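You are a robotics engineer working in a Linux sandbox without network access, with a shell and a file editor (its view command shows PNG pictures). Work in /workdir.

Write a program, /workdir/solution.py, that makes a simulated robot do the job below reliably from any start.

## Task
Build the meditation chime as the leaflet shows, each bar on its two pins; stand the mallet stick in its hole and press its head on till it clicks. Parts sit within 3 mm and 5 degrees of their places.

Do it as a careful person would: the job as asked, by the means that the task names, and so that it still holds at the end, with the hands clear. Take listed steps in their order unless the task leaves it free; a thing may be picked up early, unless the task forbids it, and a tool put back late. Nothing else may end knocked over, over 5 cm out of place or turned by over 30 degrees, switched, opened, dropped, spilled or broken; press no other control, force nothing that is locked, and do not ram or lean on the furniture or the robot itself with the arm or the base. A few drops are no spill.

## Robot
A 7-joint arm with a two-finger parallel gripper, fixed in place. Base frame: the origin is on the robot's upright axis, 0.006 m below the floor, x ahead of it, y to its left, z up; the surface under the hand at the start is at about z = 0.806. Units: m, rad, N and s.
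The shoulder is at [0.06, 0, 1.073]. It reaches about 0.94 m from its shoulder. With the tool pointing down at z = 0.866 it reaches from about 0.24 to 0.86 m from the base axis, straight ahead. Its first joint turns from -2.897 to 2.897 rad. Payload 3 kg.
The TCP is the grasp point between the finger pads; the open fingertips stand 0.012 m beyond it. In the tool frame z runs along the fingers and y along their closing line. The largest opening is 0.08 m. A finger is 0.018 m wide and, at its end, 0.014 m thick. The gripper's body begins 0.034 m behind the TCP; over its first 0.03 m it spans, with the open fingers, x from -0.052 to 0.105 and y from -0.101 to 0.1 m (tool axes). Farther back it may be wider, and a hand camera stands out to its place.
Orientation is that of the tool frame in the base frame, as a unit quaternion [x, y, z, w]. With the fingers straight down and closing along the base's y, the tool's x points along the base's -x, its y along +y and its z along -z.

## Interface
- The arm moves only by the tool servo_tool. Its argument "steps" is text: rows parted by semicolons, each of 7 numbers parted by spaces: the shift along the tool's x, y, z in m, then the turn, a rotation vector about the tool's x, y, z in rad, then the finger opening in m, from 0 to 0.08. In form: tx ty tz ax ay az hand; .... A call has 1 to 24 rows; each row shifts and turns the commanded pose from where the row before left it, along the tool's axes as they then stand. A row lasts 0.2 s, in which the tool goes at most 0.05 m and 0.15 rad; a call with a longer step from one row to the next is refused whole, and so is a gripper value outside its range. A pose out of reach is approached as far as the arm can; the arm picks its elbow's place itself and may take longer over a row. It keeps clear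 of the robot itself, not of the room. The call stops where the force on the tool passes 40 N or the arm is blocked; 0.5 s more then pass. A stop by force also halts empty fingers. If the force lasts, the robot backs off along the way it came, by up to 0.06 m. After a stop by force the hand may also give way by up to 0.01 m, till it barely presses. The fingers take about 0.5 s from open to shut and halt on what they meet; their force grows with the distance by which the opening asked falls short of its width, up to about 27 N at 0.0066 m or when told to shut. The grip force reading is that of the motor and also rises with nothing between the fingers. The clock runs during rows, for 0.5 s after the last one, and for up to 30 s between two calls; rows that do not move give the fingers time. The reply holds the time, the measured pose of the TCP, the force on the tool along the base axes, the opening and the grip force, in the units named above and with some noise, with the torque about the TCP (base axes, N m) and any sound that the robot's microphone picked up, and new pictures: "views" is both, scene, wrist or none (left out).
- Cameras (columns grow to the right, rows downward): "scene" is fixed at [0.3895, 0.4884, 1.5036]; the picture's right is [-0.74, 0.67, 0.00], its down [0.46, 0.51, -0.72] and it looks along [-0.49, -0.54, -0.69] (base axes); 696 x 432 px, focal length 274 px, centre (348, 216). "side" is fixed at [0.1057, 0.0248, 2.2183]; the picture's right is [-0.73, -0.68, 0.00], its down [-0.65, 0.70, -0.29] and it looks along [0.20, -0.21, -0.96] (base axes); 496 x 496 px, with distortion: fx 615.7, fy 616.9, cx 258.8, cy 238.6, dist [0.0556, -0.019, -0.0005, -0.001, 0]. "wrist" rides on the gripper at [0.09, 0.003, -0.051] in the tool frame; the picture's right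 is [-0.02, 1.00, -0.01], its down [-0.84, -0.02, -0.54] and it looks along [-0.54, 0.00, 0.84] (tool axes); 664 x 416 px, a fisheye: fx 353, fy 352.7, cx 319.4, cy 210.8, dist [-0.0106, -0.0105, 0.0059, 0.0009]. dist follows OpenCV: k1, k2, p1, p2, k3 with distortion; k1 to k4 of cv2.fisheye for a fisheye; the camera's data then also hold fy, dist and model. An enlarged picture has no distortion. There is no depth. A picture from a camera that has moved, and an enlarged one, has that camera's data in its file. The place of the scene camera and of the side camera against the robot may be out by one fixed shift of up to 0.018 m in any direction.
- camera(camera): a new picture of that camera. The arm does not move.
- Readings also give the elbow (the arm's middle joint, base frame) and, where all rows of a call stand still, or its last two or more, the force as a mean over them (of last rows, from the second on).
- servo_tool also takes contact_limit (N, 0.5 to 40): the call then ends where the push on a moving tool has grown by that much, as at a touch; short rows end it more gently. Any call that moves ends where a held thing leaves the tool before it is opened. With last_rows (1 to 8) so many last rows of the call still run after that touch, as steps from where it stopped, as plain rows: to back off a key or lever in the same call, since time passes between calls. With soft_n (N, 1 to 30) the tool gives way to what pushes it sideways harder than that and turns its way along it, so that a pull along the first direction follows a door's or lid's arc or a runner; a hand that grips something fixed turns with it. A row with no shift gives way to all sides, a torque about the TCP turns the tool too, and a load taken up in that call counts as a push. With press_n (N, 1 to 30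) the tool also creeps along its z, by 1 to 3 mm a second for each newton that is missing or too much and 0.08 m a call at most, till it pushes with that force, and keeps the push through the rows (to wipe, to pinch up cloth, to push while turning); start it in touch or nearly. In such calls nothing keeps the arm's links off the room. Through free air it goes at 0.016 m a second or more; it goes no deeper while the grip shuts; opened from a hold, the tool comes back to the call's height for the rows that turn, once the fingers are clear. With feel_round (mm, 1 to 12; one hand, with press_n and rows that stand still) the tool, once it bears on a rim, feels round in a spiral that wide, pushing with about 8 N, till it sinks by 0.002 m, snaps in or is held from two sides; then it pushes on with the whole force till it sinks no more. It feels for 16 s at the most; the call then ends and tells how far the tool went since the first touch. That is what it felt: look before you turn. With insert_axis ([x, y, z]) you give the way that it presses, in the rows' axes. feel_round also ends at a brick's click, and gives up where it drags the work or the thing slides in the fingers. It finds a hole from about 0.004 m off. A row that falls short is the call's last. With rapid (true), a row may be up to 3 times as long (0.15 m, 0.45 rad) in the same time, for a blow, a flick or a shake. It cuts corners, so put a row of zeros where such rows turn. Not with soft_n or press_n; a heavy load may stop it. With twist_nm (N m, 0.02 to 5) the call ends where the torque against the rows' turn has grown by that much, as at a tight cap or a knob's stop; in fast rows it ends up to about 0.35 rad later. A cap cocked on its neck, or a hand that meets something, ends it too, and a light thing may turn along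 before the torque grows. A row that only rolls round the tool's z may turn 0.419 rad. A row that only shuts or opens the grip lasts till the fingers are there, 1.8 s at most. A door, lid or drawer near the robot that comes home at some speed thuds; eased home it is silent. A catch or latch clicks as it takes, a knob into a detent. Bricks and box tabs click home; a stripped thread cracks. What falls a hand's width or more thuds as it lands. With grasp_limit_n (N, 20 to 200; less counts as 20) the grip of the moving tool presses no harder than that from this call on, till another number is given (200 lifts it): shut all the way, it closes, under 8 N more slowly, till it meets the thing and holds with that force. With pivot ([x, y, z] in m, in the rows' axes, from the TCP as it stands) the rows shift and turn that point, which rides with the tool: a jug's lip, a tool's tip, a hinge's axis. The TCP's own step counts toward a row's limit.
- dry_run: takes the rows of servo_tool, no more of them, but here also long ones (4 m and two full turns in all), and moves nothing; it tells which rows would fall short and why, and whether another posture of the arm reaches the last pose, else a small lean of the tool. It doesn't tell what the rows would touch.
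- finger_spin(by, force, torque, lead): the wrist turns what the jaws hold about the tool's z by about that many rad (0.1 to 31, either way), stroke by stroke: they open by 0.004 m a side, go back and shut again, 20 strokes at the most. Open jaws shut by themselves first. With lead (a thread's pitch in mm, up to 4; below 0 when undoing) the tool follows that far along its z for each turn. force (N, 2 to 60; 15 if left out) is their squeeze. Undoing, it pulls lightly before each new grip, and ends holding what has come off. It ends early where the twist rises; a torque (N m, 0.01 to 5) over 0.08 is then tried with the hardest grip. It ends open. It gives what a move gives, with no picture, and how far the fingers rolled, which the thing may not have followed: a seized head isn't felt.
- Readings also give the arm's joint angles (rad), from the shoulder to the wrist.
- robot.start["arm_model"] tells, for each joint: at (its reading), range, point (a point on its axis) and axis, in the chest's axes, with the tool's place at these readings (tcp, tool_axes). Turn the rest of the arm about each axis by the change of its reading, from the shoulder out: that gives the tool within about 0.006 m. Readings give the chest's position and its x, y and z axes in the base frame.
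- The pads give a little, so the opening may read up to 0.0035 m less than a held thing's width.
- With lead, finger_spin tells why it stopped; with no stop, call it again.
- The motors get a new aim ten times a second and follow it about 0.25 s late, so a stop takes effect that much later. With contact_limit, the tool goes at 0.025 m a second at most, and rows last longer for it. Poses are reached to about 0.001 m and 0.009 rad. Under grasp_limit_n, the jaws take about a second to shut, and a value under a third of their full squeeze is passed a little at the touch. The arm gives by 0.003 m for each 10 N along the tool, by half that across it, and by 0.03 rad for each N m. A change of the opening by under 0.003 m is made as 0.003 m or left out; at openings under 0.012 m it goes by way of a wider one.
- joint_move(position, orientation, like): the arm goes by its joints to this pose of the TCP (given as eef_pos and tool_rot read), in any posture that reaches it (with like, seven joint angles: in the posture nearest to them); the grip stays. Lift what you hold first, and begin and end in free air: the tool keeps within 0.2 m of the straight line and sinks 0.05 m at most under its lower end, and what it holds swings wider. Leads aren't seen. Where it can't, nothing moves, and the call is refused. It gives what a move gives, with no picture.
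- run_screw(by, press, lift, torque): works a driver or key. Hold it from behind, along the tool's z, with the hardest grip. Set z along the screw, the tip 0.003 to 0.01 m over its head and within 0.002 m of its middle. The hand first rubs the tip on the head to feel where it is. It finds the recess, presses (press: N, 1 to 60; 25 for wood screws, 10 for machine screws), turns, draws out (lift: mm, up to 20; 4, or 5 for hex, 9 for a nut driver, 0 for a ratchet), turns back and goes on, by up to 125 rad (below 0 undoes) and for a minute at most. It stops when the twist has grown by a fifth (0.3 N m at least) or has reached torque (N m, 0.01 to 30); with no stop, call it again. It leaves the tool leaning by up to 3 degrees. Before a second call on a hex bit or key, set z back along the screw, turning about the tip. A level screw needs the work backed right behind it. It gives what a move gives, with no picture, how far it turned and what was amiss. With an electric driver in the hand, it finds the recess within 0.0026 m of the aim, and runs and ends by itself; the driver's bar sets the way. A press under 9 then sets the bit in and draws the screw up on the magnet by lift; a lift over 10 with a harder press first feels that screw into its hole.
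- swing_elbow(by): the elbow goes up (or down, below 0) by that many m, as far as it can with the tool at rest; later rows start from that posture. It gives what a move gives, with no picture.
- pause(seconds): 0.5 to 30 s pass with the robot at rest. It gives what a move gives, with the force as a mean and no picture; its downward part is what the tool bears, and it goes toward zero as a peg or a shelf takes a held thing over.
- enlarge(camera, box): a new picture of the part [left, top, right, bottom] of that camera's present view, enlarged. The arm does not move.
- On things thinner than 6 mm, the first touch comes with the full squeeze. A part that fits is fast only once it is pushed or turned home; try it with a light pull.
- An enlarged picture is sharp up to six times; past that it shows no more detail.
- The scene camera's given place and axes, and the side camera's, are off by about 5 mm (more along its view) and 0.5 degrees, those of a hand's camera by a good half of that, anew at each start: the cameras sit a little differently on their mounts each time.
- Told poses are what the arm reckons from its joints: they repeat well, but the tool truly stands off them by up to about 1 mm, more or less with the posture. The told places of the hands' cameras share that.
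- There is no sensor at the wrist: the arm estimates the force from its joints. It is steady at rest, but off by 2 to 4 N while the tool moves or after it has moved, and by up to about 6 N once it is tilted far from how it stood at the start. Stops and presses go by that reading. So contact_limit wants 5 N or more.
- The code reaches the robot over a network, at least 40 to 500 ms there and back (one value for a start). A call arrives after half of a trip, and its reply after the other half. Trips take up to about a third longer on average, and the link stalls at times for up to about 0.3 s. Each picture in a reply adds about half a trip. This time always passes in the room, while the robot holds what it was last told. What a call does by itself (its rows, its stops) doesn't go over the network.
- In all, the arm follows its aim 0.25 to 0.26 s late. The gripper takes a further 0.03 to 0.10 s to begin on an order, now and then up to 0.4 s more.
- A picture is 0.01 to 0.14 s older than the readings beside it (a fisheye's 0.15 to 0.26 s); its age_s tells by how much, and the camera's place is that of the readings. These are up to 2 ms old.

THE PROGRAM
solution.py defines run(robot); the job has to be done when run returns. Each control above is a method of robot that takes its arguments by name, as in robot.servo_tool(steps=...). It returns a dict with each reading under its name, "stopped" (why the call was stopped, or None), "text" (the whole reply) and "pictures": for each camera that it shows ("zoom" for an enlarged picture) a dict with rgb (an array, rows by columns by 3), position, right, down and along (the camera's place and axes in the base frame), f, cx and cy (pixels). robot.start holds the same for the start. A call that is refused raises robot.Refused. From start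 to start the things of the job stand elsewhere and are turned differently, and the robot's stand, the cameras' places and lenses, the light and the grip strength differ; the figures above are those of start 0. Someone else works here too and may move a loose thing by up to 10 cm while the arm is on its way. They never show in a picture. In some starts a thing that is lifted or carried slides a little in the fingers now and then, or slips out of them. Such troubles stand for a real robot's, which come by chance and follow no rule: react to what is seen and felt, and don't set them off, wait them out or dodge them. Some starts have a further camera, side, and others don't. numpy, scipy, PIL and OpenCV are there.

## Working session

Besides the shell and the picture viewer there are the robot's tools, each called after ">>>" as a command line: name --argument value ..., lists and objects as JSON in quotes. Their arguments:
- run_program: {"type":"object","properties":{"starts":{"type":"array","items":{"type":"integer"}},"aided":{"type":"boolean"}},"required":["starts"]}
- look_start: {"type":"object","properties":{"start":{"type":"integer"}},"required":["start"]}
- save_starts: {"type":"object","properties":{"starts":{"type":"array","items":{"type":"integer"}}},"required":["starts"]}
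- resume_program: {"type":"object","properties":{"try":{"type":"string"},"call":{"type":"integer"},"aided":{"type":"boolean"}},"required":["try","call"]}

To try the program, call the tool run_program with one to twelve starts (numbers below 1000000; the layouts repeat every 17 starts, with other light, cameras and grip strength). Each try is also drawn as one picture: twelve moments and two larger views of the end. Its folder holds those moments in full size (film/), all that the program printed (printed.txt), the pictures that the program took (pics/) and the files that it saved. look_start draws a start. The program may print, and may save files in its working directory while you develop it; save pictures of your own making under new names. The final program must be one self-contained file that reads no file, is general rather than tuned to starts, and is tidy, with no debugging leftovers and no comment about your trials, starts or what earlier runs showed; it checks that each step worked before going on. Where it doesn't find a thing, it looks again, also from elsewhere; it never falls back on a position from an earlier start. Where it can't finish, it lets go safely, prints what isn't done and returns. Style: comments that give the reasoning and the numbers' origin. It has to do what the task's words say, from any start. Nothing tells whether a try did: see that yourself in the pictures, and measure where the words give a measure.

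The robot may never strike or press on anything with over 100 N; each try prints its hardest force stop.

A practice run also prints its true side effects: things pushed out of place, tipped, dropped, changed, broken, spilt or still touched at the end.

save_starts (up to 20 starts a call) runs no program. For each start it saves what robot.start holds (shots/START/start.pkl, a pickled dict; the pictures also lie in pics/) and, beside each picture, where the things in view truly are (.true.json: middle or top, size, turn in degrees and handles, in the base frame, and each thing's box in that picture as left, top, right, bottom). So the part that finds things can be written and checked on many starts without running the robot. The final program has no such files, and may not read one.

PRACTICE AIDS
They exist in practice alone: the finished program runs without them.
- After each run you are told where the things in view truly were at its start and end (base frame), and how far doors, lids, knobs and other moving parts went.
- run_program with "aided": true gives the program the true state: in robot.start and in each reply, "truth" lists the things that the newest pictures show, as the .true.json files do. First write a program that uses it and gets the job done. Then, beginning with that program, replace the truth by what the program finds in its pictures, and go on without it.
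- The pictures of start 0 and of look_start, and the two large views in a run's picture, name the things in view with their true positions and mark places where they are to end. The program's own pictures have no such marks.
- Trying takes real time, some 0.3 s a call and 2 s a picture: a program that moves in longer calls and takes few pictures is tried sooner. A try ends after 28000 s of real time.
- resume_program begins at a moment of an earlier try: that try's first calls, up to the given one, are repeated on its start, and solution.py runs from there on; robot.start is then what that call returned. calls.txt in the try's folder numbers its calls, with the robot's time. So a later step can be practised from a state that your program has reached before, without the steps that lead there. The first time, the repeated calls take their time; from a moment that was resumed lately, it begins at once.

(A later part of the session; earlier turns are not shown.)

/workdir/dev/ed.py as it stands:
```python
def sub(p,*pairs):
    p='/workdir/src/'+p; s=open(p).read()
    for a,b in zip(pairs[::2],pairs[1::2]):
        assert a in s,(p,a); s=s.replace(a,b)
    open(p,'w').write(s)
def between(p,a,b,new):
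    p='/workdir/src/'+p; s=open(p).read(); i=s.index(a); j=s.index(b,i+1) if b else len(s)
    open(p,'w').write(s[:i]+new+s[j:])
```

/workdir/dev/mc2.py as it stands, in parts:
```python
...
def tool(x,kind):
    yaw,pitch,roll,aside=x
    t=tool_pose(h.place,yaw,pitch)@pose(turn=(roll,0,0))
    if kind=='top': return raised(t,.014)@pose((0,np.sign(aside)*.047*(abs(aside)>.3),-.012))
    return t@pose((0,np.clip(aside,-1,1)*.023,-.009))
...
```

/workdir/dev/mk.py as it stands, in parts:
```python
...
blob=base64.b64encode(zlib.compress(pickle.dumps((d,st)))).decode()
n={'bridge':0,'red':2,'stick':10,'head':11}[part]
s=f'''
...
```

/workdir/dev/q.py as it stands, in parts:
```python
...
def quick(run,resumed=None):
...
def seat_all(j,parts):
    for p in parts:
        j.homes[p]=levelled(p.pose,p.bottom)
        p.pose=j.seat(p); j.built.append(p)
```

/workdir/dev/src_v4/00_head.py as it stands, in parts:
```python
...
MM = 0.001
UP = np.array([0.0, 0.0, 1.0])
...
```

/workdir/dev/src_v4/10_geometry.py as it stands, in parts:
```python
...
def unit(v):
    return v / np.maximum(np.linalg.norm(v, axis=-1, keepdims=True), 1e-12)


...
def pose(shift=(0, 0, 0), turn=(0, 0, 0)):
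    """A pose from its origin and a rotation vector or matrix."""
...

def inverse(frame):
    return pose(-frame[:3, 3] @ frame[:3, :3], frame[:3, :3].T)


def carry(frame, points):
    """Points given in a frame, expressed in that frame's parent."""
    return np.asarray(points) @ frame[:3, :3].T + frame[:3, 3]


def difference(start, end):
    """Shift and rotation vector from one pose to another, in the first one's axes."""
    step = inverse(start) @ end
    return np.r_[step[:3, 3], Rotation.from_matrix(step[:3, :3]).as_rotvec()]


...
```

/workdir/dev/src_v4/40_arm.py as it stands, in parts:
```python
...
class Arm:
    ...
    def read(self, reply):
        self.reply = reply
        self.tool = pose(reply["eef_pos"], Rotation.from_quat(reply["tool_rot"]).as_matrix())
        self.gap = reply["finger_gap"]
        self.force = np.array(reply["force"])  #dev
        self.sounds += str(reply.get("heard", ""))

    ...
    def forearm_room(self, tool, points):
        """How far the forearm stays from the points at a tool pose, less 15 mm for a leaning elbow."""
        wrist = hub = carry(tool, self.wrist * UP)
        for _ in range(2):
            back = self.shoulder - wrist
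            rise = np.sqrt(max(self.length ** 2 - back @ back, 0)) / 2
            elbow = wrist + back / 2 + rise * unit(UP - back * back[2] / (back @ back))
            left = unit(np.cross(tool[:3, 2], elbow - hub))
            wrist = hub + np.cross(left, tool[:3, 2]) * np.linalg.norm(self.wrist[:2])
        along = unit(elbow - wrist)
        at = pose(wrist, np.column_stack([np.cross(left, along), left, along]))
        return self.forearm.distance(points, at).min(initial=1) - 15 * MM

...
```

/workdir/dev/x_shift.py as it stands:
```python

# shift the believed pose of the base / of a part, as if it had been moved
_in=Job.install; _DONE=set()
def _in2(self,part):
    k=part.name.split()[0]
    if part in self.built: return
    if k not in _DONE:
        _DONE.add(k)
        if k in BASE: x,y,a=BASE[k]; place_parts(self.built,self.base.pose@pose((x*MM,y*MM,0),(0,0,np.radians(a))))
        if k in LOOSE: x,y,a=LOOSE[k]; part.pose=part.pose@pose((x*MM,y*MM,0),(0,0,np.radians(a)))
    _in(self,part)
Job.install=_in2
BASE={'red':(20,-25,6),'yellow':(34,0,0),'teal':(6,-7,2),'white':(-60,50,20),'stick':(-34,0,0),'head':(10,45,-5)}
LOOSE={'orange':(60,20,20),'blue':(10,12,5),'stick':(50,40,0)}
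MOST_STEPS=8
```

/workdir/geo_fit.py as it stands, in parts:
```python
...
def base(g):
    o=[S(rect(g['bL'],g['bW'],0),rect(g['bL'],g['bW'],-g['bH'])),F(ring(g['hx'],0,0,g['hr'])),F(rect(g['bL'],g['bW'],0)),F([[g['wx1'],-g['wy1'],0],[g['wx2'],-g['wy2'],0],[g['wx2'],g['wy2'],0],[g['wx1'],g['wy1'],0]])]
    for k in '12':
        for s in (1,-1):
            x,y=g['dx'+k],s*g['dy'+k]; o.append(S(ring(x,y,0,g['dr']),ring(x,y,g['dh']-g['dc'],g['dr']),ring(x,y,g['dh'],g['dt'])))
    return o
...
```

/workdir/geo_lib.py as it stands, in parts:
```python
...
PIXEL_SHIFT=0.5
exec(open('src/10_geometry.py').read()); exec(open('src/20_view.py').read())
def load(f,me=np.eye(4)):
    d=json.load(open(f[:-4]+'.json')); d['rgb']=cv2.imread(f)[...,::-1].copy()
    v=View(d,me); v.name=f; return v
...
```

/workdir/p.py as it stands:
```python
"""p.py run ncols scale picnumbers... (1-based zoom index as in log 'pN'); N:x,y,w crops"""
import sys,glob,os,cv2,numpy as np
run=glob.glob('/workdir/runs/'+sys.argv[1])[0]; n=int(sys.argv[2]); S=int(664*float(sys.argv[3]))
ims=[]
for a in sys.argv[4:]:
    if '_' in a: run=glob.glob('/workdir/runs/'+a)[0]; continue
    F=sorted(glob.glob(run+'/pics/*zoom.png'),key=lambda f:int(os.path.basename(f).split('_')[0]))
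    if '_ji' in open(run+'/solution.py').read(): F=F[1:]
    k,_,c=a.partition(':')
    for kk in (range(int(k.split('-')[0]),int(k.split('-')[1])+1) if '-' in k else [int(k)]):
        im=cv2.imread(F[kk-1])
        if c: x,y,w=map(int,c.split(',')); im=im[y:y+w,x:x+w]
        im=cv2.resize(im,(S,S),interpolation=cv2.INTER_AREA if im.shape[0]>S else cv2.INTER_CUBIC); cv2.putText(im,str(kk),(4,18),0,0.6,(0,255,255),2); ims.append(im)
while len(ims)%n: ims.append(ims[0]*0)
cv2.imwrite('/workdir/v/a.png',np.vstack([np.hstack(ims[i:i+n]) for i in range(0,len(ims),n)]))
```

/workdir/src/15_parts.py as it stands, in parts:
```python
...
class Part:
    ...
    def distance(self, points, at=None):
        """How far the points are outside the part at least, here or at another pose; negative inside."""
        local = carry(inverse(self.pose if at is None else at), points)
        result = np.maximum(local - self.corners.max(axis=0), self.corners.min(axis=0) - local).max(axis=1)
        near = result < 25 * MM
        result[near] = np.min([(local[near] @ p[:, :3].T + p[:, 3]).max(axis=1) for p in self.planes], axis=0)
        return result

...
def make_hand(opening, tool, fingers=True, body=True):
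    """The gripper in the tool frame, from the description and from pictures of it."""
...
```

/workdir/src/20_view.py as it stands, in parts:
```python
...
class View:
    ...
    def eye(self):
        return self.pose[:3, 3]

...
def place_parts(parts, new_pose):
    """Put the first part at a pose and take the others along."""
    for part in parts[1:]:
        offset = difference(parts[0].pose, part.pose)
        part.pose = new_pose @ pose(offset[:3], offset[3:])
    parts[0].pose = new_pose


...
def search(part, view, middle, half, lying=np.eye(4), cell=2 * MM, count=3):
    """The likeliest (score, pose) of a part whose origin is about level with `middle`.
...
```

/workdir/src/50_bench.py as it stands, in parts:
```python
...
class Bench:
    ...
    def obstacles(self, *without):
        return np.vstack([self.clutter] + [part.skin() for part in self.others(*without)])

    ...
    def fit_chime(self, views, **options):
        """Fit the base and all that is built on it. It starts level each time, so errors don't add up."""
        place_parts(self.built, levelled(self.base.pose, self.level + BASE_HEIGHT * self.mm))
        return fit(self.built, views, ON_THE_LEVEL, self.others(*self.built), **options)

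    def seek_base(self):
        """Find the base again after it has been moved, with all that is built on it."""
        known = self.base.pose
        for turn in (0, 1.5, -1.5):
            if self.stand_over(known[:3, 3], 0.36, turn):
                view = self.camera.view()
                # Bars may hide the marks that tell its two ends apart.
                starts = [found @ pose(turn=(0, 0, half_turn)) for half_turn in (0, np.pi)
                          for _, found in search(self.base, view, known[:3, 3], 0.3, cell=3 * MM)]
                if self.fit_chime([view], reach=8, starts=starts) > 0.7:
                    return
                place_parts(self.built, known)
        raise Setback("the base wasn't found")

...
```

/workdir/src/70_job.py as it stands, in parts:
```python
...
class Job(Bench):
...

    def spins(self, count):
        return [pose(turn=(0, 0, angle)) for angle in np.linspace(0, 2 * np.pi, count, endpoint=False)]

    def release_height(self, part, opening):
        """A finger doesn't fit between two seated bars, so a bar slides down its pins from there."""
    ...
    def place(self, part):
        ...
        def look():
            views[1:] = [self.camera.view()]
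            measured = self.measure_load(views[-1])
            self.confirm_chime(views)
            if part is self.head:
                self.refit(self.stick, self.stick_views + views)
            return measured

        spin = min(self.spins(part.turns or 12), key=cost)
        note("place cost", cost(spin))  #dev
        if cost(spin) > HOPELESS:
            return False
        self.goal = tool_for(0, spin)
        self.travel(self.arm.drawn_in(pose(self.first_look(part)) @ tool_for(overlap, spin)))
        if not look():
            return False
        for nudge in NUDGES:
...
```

```bash
cd /workdir; cat > dev/sb.py <<'E'
exec(open('/workdir/dev/q.py').read())
j,view=quick('030_start109','034_start109'); seat_all(j,[*j.bridges,*j.bars[:7]]); true=j.base.pose; j.bars[7].pose=None
for n in (64,65,66):
    v=view(n); place_parts(j.built,true); print(n,'true fit',round(j.fit_chime([v]),2)); known=true@pose((-.06,.05,0),(0,0,.35)); place_parts(j.built,known)
    for s,f in search(j.base,v,known[:3,3],.3,cell=3*MM): print('  ',round(s,2),(difference(true,f)*[1000,1000,1000,57,57,57]).round())
E
python3 dev/sb.py; python3 p.py 034_start109 3 0.45 64 65 66 >/dev/null
```

```text
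64 true fit 0.98
   0.27 [  9.  53.   0.  -0.  -0. -90.]
   0.25 [-63.  44.   0.  -0.  -0. -90.]
   0.25 [-99.  45.   0.  -0.  -0. -90.]
65 true fit 0.86
   0.27 [-31. 204.   0.   0.   0.   1.]
   0.27 [-73. 203.   0.   0.   0.   1.]
   0.27 [-58. 203.   0.   0.   0.   1.]
66 true fit 0.79
   0.26 [-13. 205.   0.   0.   0.   1.]
   0.26 [  2. 206.   0.   0.   0.   1.]
   0.26 [-56.  29.   0.   0.   0. -88.]
```

View /workdir/v/a.png

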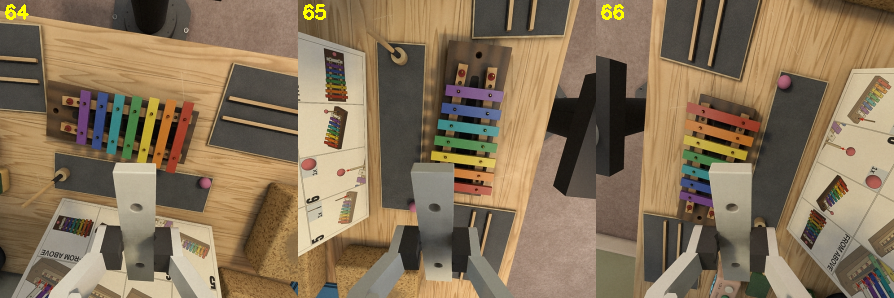

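```bash
cd /workdir && python3 - <<'E'
import sys; sys.path.insert(0,'dev')
from ed import *
between('50_bench.py','                # Bars may hide the marks that tell','                if self.fit_chime([view], reach=8','''                # Bars hide most of the base, but then tell its place themselves, but for a half turn.
                starts = [found @ spin @ inverse(landmark.pose) @ known for landmark in reversed(self.built[:5])
                          for _, found in search(landmark, view, landmark.place, 0.3, cell=3 * MM, count=2)
                          for spin in spins(2)]
''')
sub('70_job.py','''    def spins(self, count):
        return [pose(turn=(0, 0, angle)) for angle in np.linspace(0, 2 * np.pi, count, endpoint=False)]

''','','self.spins(','spins(')
sub('10_geometry.py','''def inverse(frame):''','''def spins(count):
    return [pose(turn=(0, 0, angle)) for angle in np.linspace(0, 2 * np.pi, count, endpoint=False)]


def inverse(frame):''')
E
sed -i "s/n={'bridge':0,'red':2,/n={'bridge':0,'red':2,'white':9,/" dev/mk.py; python3 dev/mk.py 030_start109 white x_shift.py
```

```text
call 267
```

>>> resume_program --try "030_start109" --call 267

```text
start 109: the program ran to its end; ended at 792 s after 132 calls; force stops 0; side effects: none; picture: runs/035_start109/film.png
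truly, at the start (base frame, m): chime base middle [0.491, 0.02, 0.831], turned -93.0 degrees; pin bridge middle [0.631, 0.069, 0.831], turned 78.0 degrees; pin bridge middle [0.67, 0.063, 0.831], turned -99.0 degrees; chime bar middle [0.416, 0.468, 0.828], turned 93.0 degrees; chime bar middle [0.405, -0.261, 0.828], turned 86.0 degrees; chime bar middle [0.429, 0.325, 0.828], turned 75.0 degrees; chime bar middle [0.405, -0.221, 0.828], turned -95.0 degrees; chime bar middle [0.406, 0.282, 0.828], turned 83.0 degrees; chime bar middle [0.432, -0.369, 0.828], turned -72.0 degrees; chime bar middle [0.441, 0.4, 0.828], turned 111.0 degrees; chime bar middle [0.404, -0.308, 0.828], turned -83.0 degrees; mallet stick middle [0.644, -0.113, 0.888], turned 77.0 degrees; mallet head middle [0.603, 0.245, 0.827], turned 142.0 degrees; add key middle [0.605, -0.311, 0.866], slid to -0.0 (shut 0.0, open 0.002); start key middle [0.602, -0.351, 0.866], slid to -0.0 (shut 0.0, open 0.002); bar board middle [0.418, -0.298, 0.815], turned -86.0 degrees
truly, at the end (base frame, m): chime base middle [0.49, 0.021, 0.831], turned -93.0 degrees; pin bridge middle [0.457, 0.035, 0.86], turned 90.0 degrees; pin bridge middle [0.526, 0.032, 0.86], turned -96.0 degrees; chime bar middle [0.497, 0.15, 0.867], turned 88.0 degrees; chime bar middle [0.495, 0.117, 0.867], turned 88.0 degrees; chime bar middle [0.494, 0.084, 0.867], turned 87.0 degrees; chime bar middle [0.492, 0.051, 0.867], turned -92.0 degrees; chime bar middle [0.49, 0.017, 0.867], turned 88.0 degrees; chime bar middle [0.488, -0.016, 0.867], turned -92.0 degrees; chime bar middle [0.486, -0.05, 0.867], turned 87.0 degrees; chime bar middle [0.485, -0.083, 0.867], turned -93.0 degrees; mallet stick middle [0.483,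 -0.121, 0.891], turned 141.0 degrees; mallet head middle [0.484, -0.121, 0.966], turned 170.0 degrees; bridge board middle [0.644, 0.063, 0.821], turned -90.0 degrees; add key middle [0.605, -0.311, 0.866], slid to -0.0 (shut 0.0, open 0.002); bar board middle [0.418, -0.298, 0.815], turned -86.0 degrees
truly, parts that move: add key slides from 0 (shut) to 2 (open) mm: -0 at the start, -0 to -0 on the way, -0 at the end; start key slides from 0 (shut) to 2 (open) mm: -0 at the start, -0 to -0 on the way, -0 at the end; middle bench drawer slides from 0 (shut) to 360 (open) mm: 0 at the start, 0 to 0 on the way, 0 at the end; clear key slides from 0 (shut) to 2 (open) mm: -0 at the start, -0 to -0 on the way, -0 at the end
The chime is built, and the mallet stands in its hole with its head on.
```

```bash
cd /workdir && ./S $(ls runs | tail -1) | cut -c1-400
```

```text
#035_start109
p0 white: g2 !p3:base isn't L =1.0
p8 stick: !p10:stick isn't sti+ g2 !p18:base isn't L =2.1
p25 head: g1 !p31:base isn't L P12 P20 =0.3
p38 review: =0.4 =0.6 =0.5 =0.6 =0.4 =0.5 =0.8 =0.8 =0.7
```

```bash
cd /workdir; grep -h -o "p[0-9]* .*leant[^}]*" runs/03*/log.txt runs/023*/log.txt | sed 's/t[0-9]* *> servo_tool//; s/the commanded pose is now the measured one//' | cut -c1-170 | head; grep -h "out of reach, app" -A1 runs/030*/log.txt | cut -c1-260 | head -4; python3 p.py 030_start102 3 0.4 95 96 134 >/dev/null
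```

```text
p96  stopped in row 24: the arm was blocked;  {'the wrist leant on something, up to 18 N': ''
p134  None {'the wrist leant on something, up to 5 N': ''
c12 p4 t34   > servo_tool None {'out of reach, approached as far as the arm can': "row 21 (row 21: the arm would meet the robot's body; short by 0.009 m and 0.052 rad)"} [-2.2, 1.0, -0.3] 0.08
c12 p4 t34 move ended None [57.1 40.6 24.0 60.6 2.5 415.1] [-2.2 1.0 -0.3]
--
c14 p4 t37   > servo_tool None {'out of reach, approached as far as the arm can': "row 3 (row 3: the arm would meet the robot's body; short by 0.016 m and 0.122 rad)"} [-2.1, 1.0, -0.3] 0.08
```

View /workdir/v/a.png

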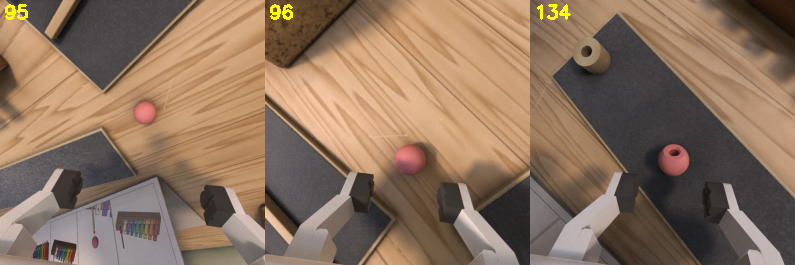

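```bash
cd /workdir && cat > dev/ln.py <<'E'
exec(open('/workdir/dev/q.py').read())
j,view=quick('030_start102'); seat_all(j,[*j.bridges,*j.bars,j.stick])
st,c=pickle.load(open('/workdir/runs/030_start102/calls.pkl','rb'))
for n,kw,r in c:
    if not isinstance(r,str) and 'leant' in r['text']:
        t=pose(r['eef_pos'],Rotation.from_quat(r['tool_rot']).as_matrix()); P=j.obstacles(j.head); h=make_hand(r['finger_gap'],t); d=h.distance(P)
        print(r['time'],np.round(r['joint angles'],2),'z',t[:3,2].round(2),'hand',round(d.min()*1000),carry(inverse(t),P[d.argmin()]).round(3),'fore',round(j.arm.forearm_room(t,P)*1000),'wrist',carry(t,j.arm.wrist*UP).round(2))
print(np.round(st['arm_model']['range'],2).tolist())
E
python3 dev/ln.py; ls runs/030_start102/film | head -20 | tr '\n' ' '
```

```text
682.5 [-0.88  0.68  0.48  2.37 -0.38 -0.46 -3.33] z [ 0.67  0.09 -0.73] hand 25 [-0.1   0.02 -0.15] fore 41 wrist [ 0.49 -0.16  0.98]
1021.6 [-1.87  0.52  0.9   2.56 -0.2  -0.18 -0.63] z [ 0.54 -0.17 -0.83] hand 11 [ 0.12  0.03 -0.08] fore 42 wrist [ 0.31 -0.36  1.04]
[[-2.86, 2.86], [-1.73, 1.73], [-2.86, 2.86], [0.1, 3.04], [-2.86, 2.86], [-0.58, 3.12], [-3.65, 2.08]]
00_0s.png 01_43s.png 02_84s.png 03_144s.png 04_201s.png 05_280s.png 06_435s.png 07_600s.png 08_786s.png 09_918s.png 10_1076s.png 11_1199s.png 
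```

```bash
cd /workdir && cat > dev/ln.py <<'E'
exec(open('/workdir/dev/q.py').read())
import glob
j,view=quick('030_start102'); A=j.arm; D=[]
for f in sorted(glob.glob('/workdir/runs/02[2349]*/calls.pkl')+glob.glob('/workdir/runs/03[012]*/calls.pkl')):
    st,c=pickle.load(open(f,'rb'))
    if 'arm_model' not in st: continue
    m=st['arm_model']; pts=np.array(m['point'])+st['chest position']
    for n,kw,r in c[::2]:
        if isinstance(r,str) or 'eef_pos' not in r or r['eef_pos'][2]>.9: continue
        T=np.eye(4)
        for k in range(5): T=T@pose(pts[k],np.array(m['axis'][k])*(r['joint angles'][k]-m['at'][k]))@pose(-pts[k])
        D.append((pose(r['eef_pos'],Rotation.from_quat(r['tool_rot']).as_matrix()),carry(T,pts[5]),r['joint angles'][5]))
def model(tool,bias):
    wrist = hub = carry(tool, A.wrist * UP)
    for _ in range(2):
        back = A.shoulder - wrist
        rise = np.sqrt(max(A.length ** 2 - back @ back, 0)) / 2
        elbow = wrist + back / 2 + rise * unit(UP - back * back[2] / (back @ back))
        left = unit(np.cross(tool[:3, 2], elbow*(1-bias)+A.shoulder*bias - hub))
        wrist = hub + np.cross(left, tool[:3, 2]) * np.linalg.norm(A.wrist[:2])
    return wrist
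q=np.array([d[2] for d in D])
for b in (0,.3,.6,1):
    e=np.array([np.linalg.norm(model(t,b)-w) for t,w,_ in D])*1000
    print(b,[(int(s.sum()),np.percentile(e[s],[50,95,100]).round().tolist()) for s in (q<.3,q>=.3)])
E
python3 dev/ln.py
```

```text
0 [(37, [18.0, 143.0, 145.0]), (1600, [6.0, 21.0, 31.0])]
0.3 [(37, [18.0, 102.0, 106.0]), (1600, [6.0, 24.0, 39.0])]
0.6 [(37, [17.0, 63.0, 65.0]), (1600, [6.0, 26.0, 63.0])]
1 [(37, [13.0, 39.0, 40.0]), (1600, [7.0, 29.0, 92.0])]
```

```bash
cd /workdir && python3 - <<'E'
s=open('dev/ln.py').read()
s=s.replace("left = unit(np.cross(tool[:3, 2], elbow*(1-bias)+A.shoulder*bias - hub))","left=np.cross(tool[:3, 2], unit(elbow - hub)); L=unit(np.cross(back,UP)); left=unit(left*np.sign(left@L)+bias*L)").replace("(0,.3,.6,1)","(0,.1,.2,.4)")
open('dev/ln.py','w').write(s)
E
python3 dev/ln.py
```

```text
0 [(37, [18.0, 114.0, 139.0]), (1600, [6.0, 21.0, 176.0])]
0.1 [(37, [12.0, 87.0, 127.0]), (1600, [6.0, 22.0, 176.0])]
0.2 [(37, [11.0, 73.0, 114.0]), (1600, [6.0, 23.0, 175.0])]
0.4 [(37, [15.0, 51.0, 89.0]), (1600, [6.0, 25.0, 170.0])]
```

```bash
cd /workdir && python3 - <<'E'
import sys; sys.path.insert(0,'dev')
from ed import *
sub('40_arm.py','''            left = unit(np.cross(tool[:3, 2], elbow - hub))
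''','''            # The wrist sits off the tool's axis toward the upper arm, even with hand and forearm in line.
            left = unit(np.cross(tool[:3, 2], (elbow + 2 * self.shoulder) / 3 - hub))
''')
E
./build.sh && rm -rf dev/src_v5 && cp -r src dev/src_v5
```

```text
2056 solution.py
```

>>> run_program --starts '[204,208,209,213,215,217,218,219,220]'

```text
start 204: the program ran to its end; ended at 1605 s after 857 calls; force stops 0; side effects: none; picture: runs/036_start204/film.png
truly, at the start (base frame, m): chime base middle [0.324, -0.213, 0.829], turned -134.0 degrees; pin bridge middle [0.457, -0.353, 0.829], turned 43.0 degrees; pin bridge middle [0.477, -0.394, 0.829], turned 46.0 degrees; chime bar middle [0.121, -0.442, 0.828], turned 53.0 degrees; chime bar middle [0.618, 0.123, 0.828], turned -133.0 degrees; chime bar middle [0.562, 0.009, 0.828], turned 41.0 degrees; chime bar middle [0.186, -0.41, 0.828], turned 75.0 degrees; chime bar middle [0.039, -0.541, 0.828], turned -141.0 degrees; chime bar middle [0.097, -0.492, 0.828], turned -136.0 degrees; chime bar middle [0.588, 0.029, 0.828], turned -141.0 degrees; chime bar middle [0.513, -0.062, 0.828], turned 54.0 degrees; mallet stick middle [0.355, -0.484, 0.885], turned -35.0 degrees; mallet head middle [0.636, -0.144, 0.817], turned -89.0 degrees; bar board middle [0.111, -0.474, 0.815], turned -130.0 degrees; add key middle [0.247, -0.614, 0.864], slid to -0.0 (shut 0.0, open 0.002); start key middle [0.221, -0.645, 0.864], slid to -0.0 (shut 0.0, open 0.002)
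truly, at the end (base frame, m): chime base middle [0.324, -0.213, 0.829], turned -134.0 degrees; pin bridge middle [0.309, -0.181, 0.857], turned 49.0 degrees; pin bridge middle [0.358, -0.228, 0.857], turned 43.0 degrees; chime bar middle [0.414, -0.122, 0.864], turned 46.0 degrees; chime bar middle [0.392, -0.146, 0.864], turned -134.0 degrees; chime bar middle [0.368, -0.171, 0.864], turned 46.0 degrees; chime bar middle [0.346, -0.193, 0.864], turned 46.0 degrees; chime bar middle [0.323, -0.216, 0.864], turned -134.0 degrees; chime bar middle [0.3, -0.24, 0.864], turned -134.0 degrees; chime bar middle [0.276, -0.263, 0.864], turned -134.0 degrees; chime bar middle [0.253, -0.287, 0.864], turned 46.0 degrees; mallet stick middle [0.228, -0.314, 0.888], turned -40.0 degrees; mallet head middle [0.228, -0.314, 0.961], turned -135.0 degrees; bar board middle [0.11, -0.474, 0.815], turned -130.0 degrees; bridge board middle [0.48, -0.365, 0.819], turned -136.0 degrees; add key middle [0.247, -0.614, 0.864], slid to -0.0 (shut 0.0, open 0.002)
truly, parts that move: add key slides from 0 (shut) to 2 (open) mm: -0 at the start, -0 to -0 on the way, -0 at the end; start key slides from 0 (shut) to 2 (open) mm: -0 at the start, -0 to -0 on the way, -0 at the end; middle bench drawer slides from 0 (shut) to 360 (open) mm: 0 at the start, 0 to 0 on the way, 0 at the end; clear key slides from 0 (shut) to 2 (open) mm: -0 at the start, -0 to -0 on the way, -0 at the end; mat spray trigger turns from 0 (shut) to 20 (open) degrees: -0 at the start, -0 to -0 on the way, -0 at the end
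The chime is built, and the mallet stands in its hole with its head on.

start 208: the program ran to its end; ended at 645 s after 381 calls; force stops 0; side effects: none; picture: runs/036_start208/film.png
truly, at the start (base frame, m): chime base middle [0.421, -0.02, 0.821], turned -92.0 degrees; pin bridge middle [0.593, -0.009, 0.821], turned 87.0 degrees; pin bridge middle [0.644, -0.004, 0.821], turned -100.0 degrees; chime bar middle [0.475, 0.407, 0.817], turned 71.0 degrees; chime bar middle [0.375, -0.311, 0.817], turned 101.0 degrees; chime bar middle [0.453, 0.297, 0.817], turned -94.0 degrees; chime bar middle [0.437, 0.215, 0.817], turned -83.0 degrees; chime bar middle [0.376, -0.232, 0.817], turned -104.0 degrees; chime bar middle [0.445, 0.337, 0.817], turned 84.0 degrees; chime bar middle [0.374, -0.409, 0.817], turned 102.0 degrees; chime bar middle [0.371, -0.358, 0.817], turned 90.0 degrees; mallet stick middle [0.611, -0.194, 0.88], turned 28.0 degrees; mallet head middle [0.638, 0.271, 0.808], turned 164.0 degrees; add key middle [0.578, -0.384, 0.854], slid to -0.0 (shut 0.0, open 0.002); bar board middle [0.381, -0.333, 0.804], turned -93.0 degrees; start key middle [0.576, -0.424, 0.854], slid to -0.0 (shut 0.0, open 0.002)
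truly, at the end (base frame, m): chime base middle [0.421, -0.02, 0.821], turned -92.0 degrees; pin bridge middle [0.385, -0.005, 0.851], turned 91.0 degrees; pin bridge middle [0.458, -0.007, 0.851], turned -95.0 degrees; chime bar middle [0.426, 0.115, 0.858], turned 88.0 degrees; chime bar middle [0.425, 0.08, 0.858], turned 88.0 degrees; chime bar middle [0.424, 0.047, 0.858], turned -92.0 degrees; chime bar middle [0.422, 0.011, 0.858], turned -92.0 degrees; chime bar middle [0.422, -0.023, 0.858], turned -92.0 degrees; chime bar middle [0.42, -0.058, 0.858], turned 88.0 degrees; chime bar middle [0.419, -0.092, 0.858], turned 88.0 degrees; chime bar middle [0.417, -0.128, 0.858], turned 88.0 degrees; mallet stick middle [0.416, -0.168, 0.883], turned 25.0 degrees; mallet head middle [0.416, -0.168, 0.961], turned 100.0 degrees; bar board middle [0.381, -0.333, 0.804], turned -93.0 degrees; bridge board middle [0.621, -0.01, 0.81], turned -93.0 degrees; add key middle [0.578, -0.384, 0.854], slid to -0.0 (shut 0.0, open 0.002)
truly, parts that move: add key slides from 0 (shut) to 2 (open) mm: -0 at the start, -0 to -0 on the way, -0 at the end; start key slides from 0 (shut) to 2 (open) mm: -0 at the start, -0 to -0 on the way, -0 at the end; middle bench drawer slides from 0 (shut) to 360 (open) mm: 0 at the start, 0 to 0 on the way, 0 at the end; mat spray trigger turns from 0 (shut) to 20 (open) degrees: -0 at the start, -0 to -0 on the way, -0 at the end
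The chime is built, and the mallet stands in its hole with its head on.

start 209: the program ran to its end; ended at 2327 s after 1060 calls; force stops 0; side effects: none; picture: runs/036_start209/film.png
truly, at the start (base frame, m): chime base middle [0.411, 0.385, 0.82], turned -45.0 degrees; pin bridge middle [0.518, 0.459, 0.821], turned 131.0 degrees; pin bridge middle [0.554, 0.522, 0.821], turned 130.0 degrees; chime bar middle [0.169, 0.593, 0.816], turned 132.0 degrees; chime bar middle [0.08, 0.692, 0.816], turned 136.0 degrees; chime bar middle [0.595, 0.173, 0.816], turned 134.0 degrees; chime bar middle [0.678, 0.061, 0.816], turned -47.0 degrees; chime bar middle [0.554, 0.212, 0.816], turned 151.0 degrees; chime bar middle [0.64, 0.124, 0.816], turned 145.0 degrees; chime bar middle [0.206, 0.543, 0.816], turned 131.0 degrees; chime bar middle [0.147, 0.655, 0.816], turned -65.0 degrees; mallet stick middle [0.637, 0.351, 0.879], turned 18.0 degrees; mallet head middle [0.427, 0.801, 0.808], turned 95.0 degrees; bar board middle [0.155, 0.621, 0.804], turned -49.0 degrees
truly, at the end (base frame, m): chime base middle [0.411, 0.385, 0.82], turned -45.0 degrees; pin bridge middle [0.376, 0.369, 0.85], turned 138.0 degrees; pin bridge middle [0.427, 0.42, 0.85], turned 132.0 degrees; chime bar middle [0.317, 0.48, 0.857], turned 135.0 degrees; chime bar middle [0.34, 0.455, 0.857], turned 135.0 degrees; chime bar middle [0.365, 0.431, 0.857], turned 135.0 degrees; chime bar middle [0.389, 0.406, 0.857], turned -45.0 degrees; chime bar middle [0.414, 0.382, 0.857], turned 135.0 degrees; chime bar middle [0.438, 0.358, 0.857], turned 135.0 degrees; chime bar middle [0.462, 0.334, 0.857], turned 135.0 degrees; chime bar middle [0.486,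 0.309, 0.857], turned -45.0 degrees; mallet stick middle [0.515, 0.282, 0.882], turned 20.0 degrees; mallet head middle [0.518, 0.28, 0.966], turned 53.0 degrees; add key middle [0.756, 0.229, 0.855], slid to -0.0 (shut 0.0, open 0.002); bar board middle [0.616, 0.127, 0.804], turned -47.0 degrees; bridge board middle [0.544, 0.491, 0.81], turned -51.0 degrees
truly, parts that move: middle bench drawer slides from 0 (shut) to 360 (open) mm: 0 at the start, 0 to 0 on the way, 0 at the end; add key slides from 0 (shut) to 2 (open) mm: -0 at the start, -0 to -0 on the way, -0 at the end; start key slides from 0 (shut) to 2 (open) mm: -0 at the start, -0 to -0 on the way, -0 at the end; mat spray trigger turns from 0 (shut) to 20 (open) degrees: -0 at the start, -0 to -0 on the way, -0 at the end; clear key slides from 0 (shut) to 2 (open) mm: -0 at the start, -0 to -0 on the way, -0 at the end
Stopped: the head couldn't be fitted. Not in place: head.

start 213: the program ran to its end; ended at 811 s after 460 calls; force stops 0; side effects: none; picture: runs/036_start213/film.png
truly, at the start (base frame, m): chime base middle [0.376, 0.104, 0.822], turned -93.0 degrees; pin bridge middle [0.598, 0.158, 0.823], turned 79.0 degrees; pin bridge middle [0.632, 0.138, 0.823], turned 79.0 degrees; chime bar middle [0.404, -0.2, 0.818], turned -83.0 degrees; chime bar middle [0.414, 0.399, 0.818], turned 85.0 degrees; chime bar middle [0.396, -0.159, 0.818], turned -92.0 degrees; chime bar middle [0.41, -0.321, 0.818], turned 101.0 degrees; chime bar middle [0.423, 0.502, 0.818], turned -102.0 degrees; chime bar middle [0.408, 0.321, 0.818], turned -108.0 degrees; chime bar middle [0.387, -0.267, 0.818], turned -101.0 degrees; chime bar middle [0.4, 0.456, 0.818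], turned -80.0 degrees; mallet stick middle [0.618, -0.044, 0.879], turned 122.0 degrees; mallet head middle [0.538, 0.161, 0.81], turned -83.0 degrees; bridge board middle [0.621, 0.149, 0.812], turned -92.0 degrees; bar board middle [0.403, -0.237, 0.807], turned -92.0 degrees; add key middle [0.58, -0.266, 0.858], slid to -0.0 (shut 0.0, open 0.002)
truly, at the end (base frame, m): chime base middle [0.376, 0.104, 0.822], turned -93.0 degrees; pin bridge middle [0.342, 0.119, 0.851], turned 90.0 degrees; pin bridge middle [0.41, 0.115, 0.851], turned 83.0 degrees; chime bar middle [0.383, 0.231, 0.857], turned -93.0 degrees; chime bar middle [0.381, 0.198, 0.857], turned 87.0 degrees; chime bar middle [0.379, 0.167, 0.857], turned -93.0 degrees; chime bar middle [0.377, 0.133, 0.857], turned 87.0 degrees; chime bar middle [0.375, 0.101, 0.857], turned 86.0 degrees; chime bar middle [0.373, 0.068, 0.857], turned -94.0 degrees; chime bar middle [0.371, 0.035, 0.857], turned -93.0 degrees; chime bar middle [0.37, 0.002, 0.857], turned -93.0 degrees; mallet stick middle [0.368, -0.035, 0.881], turned 115.0 degrees; mallet head middle [0.367, -0.035, 0.955], turned -177.0 degrees; bar board middle [0.403, -0.237, 0.807], turned -92.0 degrees; bridge board middle [0.621, 0.149, 0.812], turned -92.0 degrees; add key middle [0.58, -0.266, 0.858], slid to -0.0 (shut 0.0, open 0.002)
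truly, parts that move: add key slides from 0 (shut) to 2 (open) mm: -0 at the start, -0 to -0 on the way, -0 at the end; middle bench drawer slides from 0 (shut) to 360 (open) mm: 0 at the start, 0 to 0 on the way, 0 at the end; mat spray trigger turns from 0 (shut) to 20 (open) degrees: -0 at the start, -0 to -0 on the way, -0 at the end; start key slides from 0 (shut) to 2 (open) mm: -0 at the start, -0 to -0 on the way, -0 at the end; clear key slides from 0 (shut) to 2 (open) mm: -0 at the start, -0 to -0 on the way, -0 at the end
The chime is built, and the mallet stands in its hole with its head on.

start 215: the program ran to its end; ended at 1543 s after 775 calls; force stops 0; side effects: none; picture: runs/036_start215/film.png
truly, at the start (base frame, m): chime base middle [0.34, 0.431, 0.818], turned -44.0 degrees; pin bridge middle [0.462, 0.503, 0.818], turned 130.0 degrees; pin bridge middle [0.475, 0.549, 0.818], turned 133.0 degrees; chime bar middle [0.521, 0.194, 0.814], turned 112.0 degrees; chime bar middle [0.123, 0.62, 0.814], turned 152.0 degrees; chime bar middle [0.495, 0.236, 0.814], turned -57.0 degrees; chime bar middle [0.154, 0.58, 0.814], turned -43.0 degrees; chime bar middle [0.074, 0.638, 0.814], turned -34.0 degrees; chime bar middle [0.578, 0.062, 0.814], turned 129.0 degrees; chime bar middle [0.016, 0.671, 0.814], turned -3.0 degrees; chime bar middle [0.539, 0.12, 0.814], turned -72.0 degrees; mallet stick middle [0.598, 0.396, 0.876], turned 14.0 degrees; mallet head middle [0.316, 0.821, 0.806], turned -34.0 degrees; bar board middle [0.086, 0.639, 0.802], turned -35.0 degrees; yoga block middle [0.19, 0.888, 0.907], turned -60.0 degrees
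truly, at the end (base frame, m): chime base middle [0.339, 0.432, 0.818], turned -44.0 degrees; pin bridge middle [0.305, 0.416, 0.847], turned 139.0 degrees; pin bridge middle [0.355, 0.467, 0.847], turned 133.0 degrees; chime bar middle [0.246, 0.524, 0.854], turned 136.0 degrees; chime bar middle [0.27, 0.501, 0.854], turned 136.0 degrees; chime bar middle [0.293, 0.477, 0.854], turned -44.0 degrees; chime bar middle [0.317, 0.453, 0.854], turned -44.0 degrees; chime bar middle [0.342, 0.43, 0.854], turned -44.0 degrees; chime bar middle [0.367, 0.406, 0.854], turned 136.0 degrees; chime bar middle [0.391, 0.381, 0.854], turned -44.0 degrees; chime bar middle [0.416, 0.358, 0.854], turned -44.0 degrees; mallet stick middle [0.446, 0.33, 0.879], turned 12.0 degrees; mallet head middle [0.457, 0.324, 0.959], turned -110.0 degrees; add key middle [0.656, 0.266, 0.852], slid to -0.0 (shut 0.0, open 0.002); mat spray trigger middle [0.762, 0.438, 0.974], turned to -0.0 degrees (shut 0.0, open 20.0); start key middle [0.677, 0.231, 0.852], slid to -0.0 (shut 0.0, open 0.002)
truly, parts that move: start key slides from 0 (shut) to 2 (open) mm: -0 at the start, -0 to -0 on the way, -0 at the end; clear key slides from 0 (shut) to 2 (open) mm: -0 at the start, -0 to -0 on the way, -0 at the end; middle bench drawer slides from 0 (shut) to 360 (open) mm: 39.5 at the start, 39.5 to 39.5 on the way, 39.5 at the end; mat spray trigger turns from 0 (shut) to 20 (open) degrees: -0 at the start, -0 to -0 on the way, -0 at the end; add key slides from 0 (shut) to 2 (open) mm: -0 at the start, -0 to -0 on the way, -0 at the end
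Stopped: the head couldn't be fitted. Not in place: head.

start 217: the program ran to its end; ended at 861 s after 436 calls; force stops 0; side effects: none; picture: runs/036_start217/film.png
truly, at the start (base frame, m): chime base middle [0.534, 0.177, 0.824], turned -79.0 degrees; pin bridge middle [0.706, 0.246, 0.825], turned 88.0 degrees; pin bridge middle [0.762, 0.231, 0.825], turned 95.0 degrees; chime bar middle [0.475, 0.592, 0.82], turned -103.0 degrees; chime bar middle [0.568, -0.23, 0.82], turned 107.0 degrees; chime bar middle [0.538, -0.171, 0.82], turned 88.0 degrees; chime bar middle [0.534, -0.133, 0.82], turned 87.0 degrees; chime bar middle [0.491, 0.477, 0.82], turned -78.0 degrees; chime bar middle [0.511, 0.404, 0.82], turned 82.0 degrees; chime bar middle [0.508, 0.533, 0.82], turned -83.0 degrees; chime bar middle [0.527, -0.053, 0.82], turned -80.0 degrees; mallet stick middle [0.756, 0.064, 0.887], turned -75.0 degrees; mallet head middle [0.681, 0.435, 0.82], turned -100.0 degrees; bar board middle [0.495, 0.511, 0.807], turned -83.0 degrees
truly, at the end (base frame, m): chime base middle [0.534, 0.178, 0.824], turned -79.0 degrees; pin bridge middle [0.494, 0.184, 0.856], turned 104.0 degrees; pin bridge middle [0.569, 0.199, 0.856], turned 98.0 degrees; chime bar middle [0.508, 0.317, 0.864], turned -79.0 degrees; chime bar middle [0.514, 0.28, 0.864], turned 101.0 degrees; chime bar middle [0.521, 0.245, 0.864], turned 101.0 degrees; chime bar middle [0.528, 0.209, 0.864], turned 101.0 degrees; chime bar middle [0.535, 0.174, 0.864], turned -79.0 degrees; chime bar middle [0.542, 0.138, 0.864], turned 101.0 degrees; chime bar middle [0.55, 0.102, 0.864], turned -79.0 degrees; chime bar middle [0.556, 0.065, 0.864], turned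 -79.0 degrees; mallet stick middle [0.563, 0.025, 0.89], turned -91.0 degrees; mallet head middle [0.563, 0.025, 0.972], turned -117.0 degrees; bridge board middle [0.738, 0.236, 0.813], turned -86.0 degrees; bar board middle [0.548, -0.149, 0.807], turned -86.0 degrees; add key middle [0.728, -0.148, 0.857], slid to -0.0 (shut 0.0, open 0.002)
truly, parts that move: middle bench drawer slides from 0 (shut) to 360 (open) mm: 0 at the start, 0 to 0 on the way, 0 at the end; add key slides from 0 (shut) to 2 (open) mm: -0 at the start, -0 to -0 on the way, -0 at the end; start key slides from 0 (shut) to 2 (open) mm: -0 at the start, -0 to -0 on the way, -0 at the end; mat spray trigger turns from 0 (shut) to 20 (open) degrees: -0 at the start, -0 to -0 on the way, -0 at the end; clear key slides from 0 (shut) to 2 (open) mm: -0 at the start, -0 to -0 on the way, -0 at the end
The chime is built, and the mallet stands in its hole with its head on.

start 218: the program ran to its end; ended at 1102 s after 689 calls; force stops 0; side effects: none; picture: runs/036_start218/film.png
truly, at the start (base frame, m): chime base middle [0.511, 0.171, 0.815], turned -96.0 degrees; pin bridge middle [0.62, 0.143, 0.815], turned 95.0 degrees; pin bridge middle [0.666, 0.189, 0.815], turned 95.0 degrees; chime bar middle [0.422, 0.471, 0.811], turned 88.0 degrees; chime bar middle [0.518, -0.146, 0.811], turned -79.0 degrees; chime bar middle [0.484, -0.242, 0.811], turned 82.0 degrees; chime bar middle [0.405, 0.392, 0.811], turned -86.0 degrees; chime bar middle [0.433, 0.601, 0.811], turned -96.0 degrees; chime bar middle [0.519, -0.084, 0.811], turned 87.0 degrees; chime bar middle [0.438, 0.527, 0.811], turned -117.0 degrees; chime bar middle [0.519, -0.201, 0.811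], turned 95.0 degrees; mallet stick middle [0.658, 0.005, 0.871], turned 8.0 degrees; mallet head middle [0.672, 0.487, 0.803], turned -44.0 degrees; bar board middle [0.423, 0.5, 0.799], turned -92.0 degrees
truly, at the end (base frame, m): chime base middle [0.511, 0.171, 0.815], turned -96.0 degrees; pin bridge middle [0.478, 0.187, 0.843], turned 88.0 degrees; pin bridge middle [0.546, 0.181, 0.843], turned 81.0 degrees; chime bar middle [0.524, 0.297, 0.85], turned 84.0 degrees; chime bar middle [0.52, 0.265, 0.85], turned -95.0 degrees; chime bar middle [0.517, 0.233, 0.85], turned 84.0 degrees; chime bar middle [0.513, 0.199, 0.85], turned -96.0 degrees; chime bar middle [0.511, 0.168, 0.85], turned -95.0 degrees; chime bar middle [0.508, 0.135, 0.85], turned 84.0 degrees; chime bar middle [0.504, 0.102, 0.85], turned -96.0 degrees; chime bar middle [0.501, 0.07, 0.85], turned 84.0 degrees; mallet stick middle [0.497, 0.033, 0.874], turned -149.0 degrees; mallet head middle [0.498, 0.033, 0.947], turned -82.0 degrees; bridge board middle [0.669, 0.189, 0.805], turned -87.0 degrees; add key middle [0.687, -0.165, 0.85], slid to -0.0 (shut 0.0, open 0.002); bar board middle [0.519, -0.159, 0.799], turned -103.0 degrees
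truly, parts that move: middle bench drawer slides from 0 (shut) to 360 (open) mm: 0 at the start, 0 to 0 on the way, 0 at the end; add key slides from 0 (shut) to 2 (open) mm: -0 at the start, -0 to -0 on the way, -0 at the end; start key slides from 0 (shut) to 2 (open) mm: -0 at the start, -0 to -0 on the way, -0 at the end; mat spray trigger turns from 0 (shut) to 20 (open) degrees: -0 at the start, -0 to -0 on the way, -0 at the end; clear key slides from 0 (shut) to 2 (open) mm: -0 at the start, -0 to -0 on the way, -0 at the end
The chime is built, and the mallet stands in its hole with its head on.

start 219: the program ran to its end; ended at 801 s after 403 calls; force stops 0; side effects: none; picture: runs/036_start219/film.png
truly, at the start (base frame, m): chime base middle [0.397, 0.46, 0.825], turned -53.0 degrees; pin bridge middle [0.5, 0.592, 0.826], turned 145.0 degrees; pin bridge middle [0.532, 0.647, 0.826], turned -45.0 degrees; chime bar middle [0.136, 0.651, 0.82], turned 152.0 degrees; chime bar middle [0.6, 0.233, 0.82], turned -35.0 degrees; chime bar middle [0.191, 0.603, 0.82], turned 152.0 degrees; chime bar middle [0.041, 0.733, 0.82], turned 128.0 degrees; chime bar middle [0.685, 0.16, 0.82], turned -29.0 degrees; chime bar middle [0.544, 0.295, 0.82], turned 142.0 degrees; chime bar middle [0.08, 0.691, 0.82], turned 128.0 degrees; chime bar middle [0.641, 0.206, 0.82], turned 147.0 degrees; mallet stick middle [0.639, 0.495, 0.888], turned -151.0 degrees; mallet head middle [0.325, 0.707, 0.82], turned 157.0 degrees
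truly, at the end (base frame, m): chime base middle [0.397, 0.46, 0.825], turned -53.0 degrees; pin bridge middle [0.358, 0.448, 0.857], turned 130.0 degrees; pin bridge middle [0.419, 0.494, 0.857], turned -56.0 degrees; chime bar middle [0.311, 0.574, 0.865], turned 127.0 degrees; chime bar middle [0.333, 0.545, 0.865], turned -52.0 degrees; chime bar middle [0.355, 0.515, 0.865], turned 127.0 degrees; chime bar middle [0.378, 0.487, 0.865], turned 127.0 degrees; chime bar middle [0.4, 0.456, 0.865], turned -53.0 degrees; chime bar middle [0.421, 0.427, 0.865], turned 127.0 degrees; chime bar middle [0.444, 0.398, 0.865], turned 127.0 degrees; chime bar middle [0.465, 0.368, 0.865], turned 127.0 degrees; mallet stick middle [0.491, 0.335, 0.891], turned -143.0 degrees; mallet head middle [0.491, 0.335, 0.974], turned 133.0 degrees; bridge board middle [0.511, 0.608, 0.814], turned -41.0 degrees; add key middle [0.74, 0.354, 0.857], slid to -0.0 (shut 0.0, open 0.002); bar board middle [0.627, 0.23, 0.807], turned -41.0 degrees
truly, parts that move: add key slides from 0 (shut) to 2 (open) mm: -0 at the start, -0 to -0 on the way, -0 at the end; middle bench drawer slides from 0 (shut) to 360 (open) mm: 0 at the start, 0 to 0 on the way, 0 at the end; start key slides from 0 (shut) to 2 (open) mm: -0 at the start, -0 to -0 on the way, -0 at the end; clear key slides from 0 (shut) to 2 (open) mm: -0 at the start, -0 to -0 on the way, -0 at the end; mat spray trigger turns from 0 (shut) to 20 (open) degrees: -0 at the start, -0 to -0 on the way, -0 at the end
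The chime is built, and the mallet stands in its hole with its head on.

start 220: the program ran to its end; ended at 593 s after 371 calls; force stops 0; side effects: none; picture: runs/036_start220/film.png
truly, at the start (base frame, m): chime base middle [0.49, 0.14, 0.834], turned -84.0 degrees; pin bridge middle [0.671, 0.166, 0.835], turned 81.0 degrees; pin bridge middle [0.729, 0.212, 0.835], turned -105.0 degrees; chime bar middle [0.525, 0.598, 0.831], turned 67.0 degrees; chime bar middle [0.514, 0.464, 0.831], turned -106.0 degrees; chime bar middle [0.459, -0.138, 0.831], turned -80.0 degrees; chime bar middle [0.48, -0.301, 0.831], turned 114.0 degrees; chime bar middle [0.501, 0.392, 0.831], turned 77.0 degrees; chime bar middle [0.53, 0.508, 0.831], turned -107.0 degrees; chime bar middle [0.446, -0.094, 0.831], turned -68.0 degrees; chime bar middle [0.465, -0.233, 0.831], turned 80.0 degrees; mallet stick middle [0.664, -0.055, 0.896], turned 139.0 degrees; mallet head middle [0.689, 0.337, 0.83], turned 167.0 degrees; bar board middle [0.463, -0.189, 0.818], turned -79.0 degrees; add key middle [0.646, -0.2, 0.867], slid to -0.0 (shut 0.0, open 0.002); start key middle [0.645, -0.24, 0.867], slid to -0.0 (shut 0.0, open 0.002)
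truly, at the end (base frame, m): chime base middle [0.49, 0.14, 0.834], turned -84.0 degrees; pin bridge middle [0.451, 0.15, 0.865], turned 99.0 degrees; pin bridge middle [0.525, 0.158, 0.865], turned -87.0 degrees; chime bar middle [0.475, 0.279, 0.872], turned 96.0 degrees; chime bar middle [0.479, 0.242, 0.872], turned -84.0 degrees; chime bar middle [0.483, 0.208, 0.872], turned -84.0 degrees; chime bar middle [0.486, 0.172, 0.872], turned 96.0 degrees; chime bar middle [0.49, 0.136, 0.872], turned 96.0 degrees; chime bar middle [0.494, 0.1, 0.872], turned -84.0 degrees; chime bar middle [0.498, 0.065, 0.872], turned -84.0 degrees; chime bar middle [0.502, 0.03, 0.872], turned 96.0 degrees; mallet stick middle [0.507, -0.01, 0.899], turned 147.0 degrees; mallet head middle [0.507, -0.01, 0.979], turned 142.0 degrees; bridge board middle [0.696, 0.143, 0.823], turned -94.0 degrees; bar board middle [0.463, -0.189, 0.818], turned -79.0 degrees; add key middle [0.646, -0.2, 0.867], slid to -0.0 (shut 0.0, open 0.002)
truly, parts that move: add key slides from 0 (shut) to 2 (open) mm: -0 at the start, -0 to -0 on the way, -0 at the end; start key slides from 0 (shut) to 2 (open) mm: -0 at the start, -0 to -0 on the way, -0 at the end; middle bench drawer slides from 0 (shut) to 360 (open) mm: 0 at the start, 0 to 0 on the way, 0 at the end; mat spray trigger turns from 0 (shut) to 20 (open) degrees: -0 at the start, -0 to -0 on the way, -0 at the end; clear key slides from 0 (shut) to 2 (open) mm: -0 at the start, -0 to -0 on the way, -0 at the end
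The chime is built, and the mallet stands in its hole with its head on.
```

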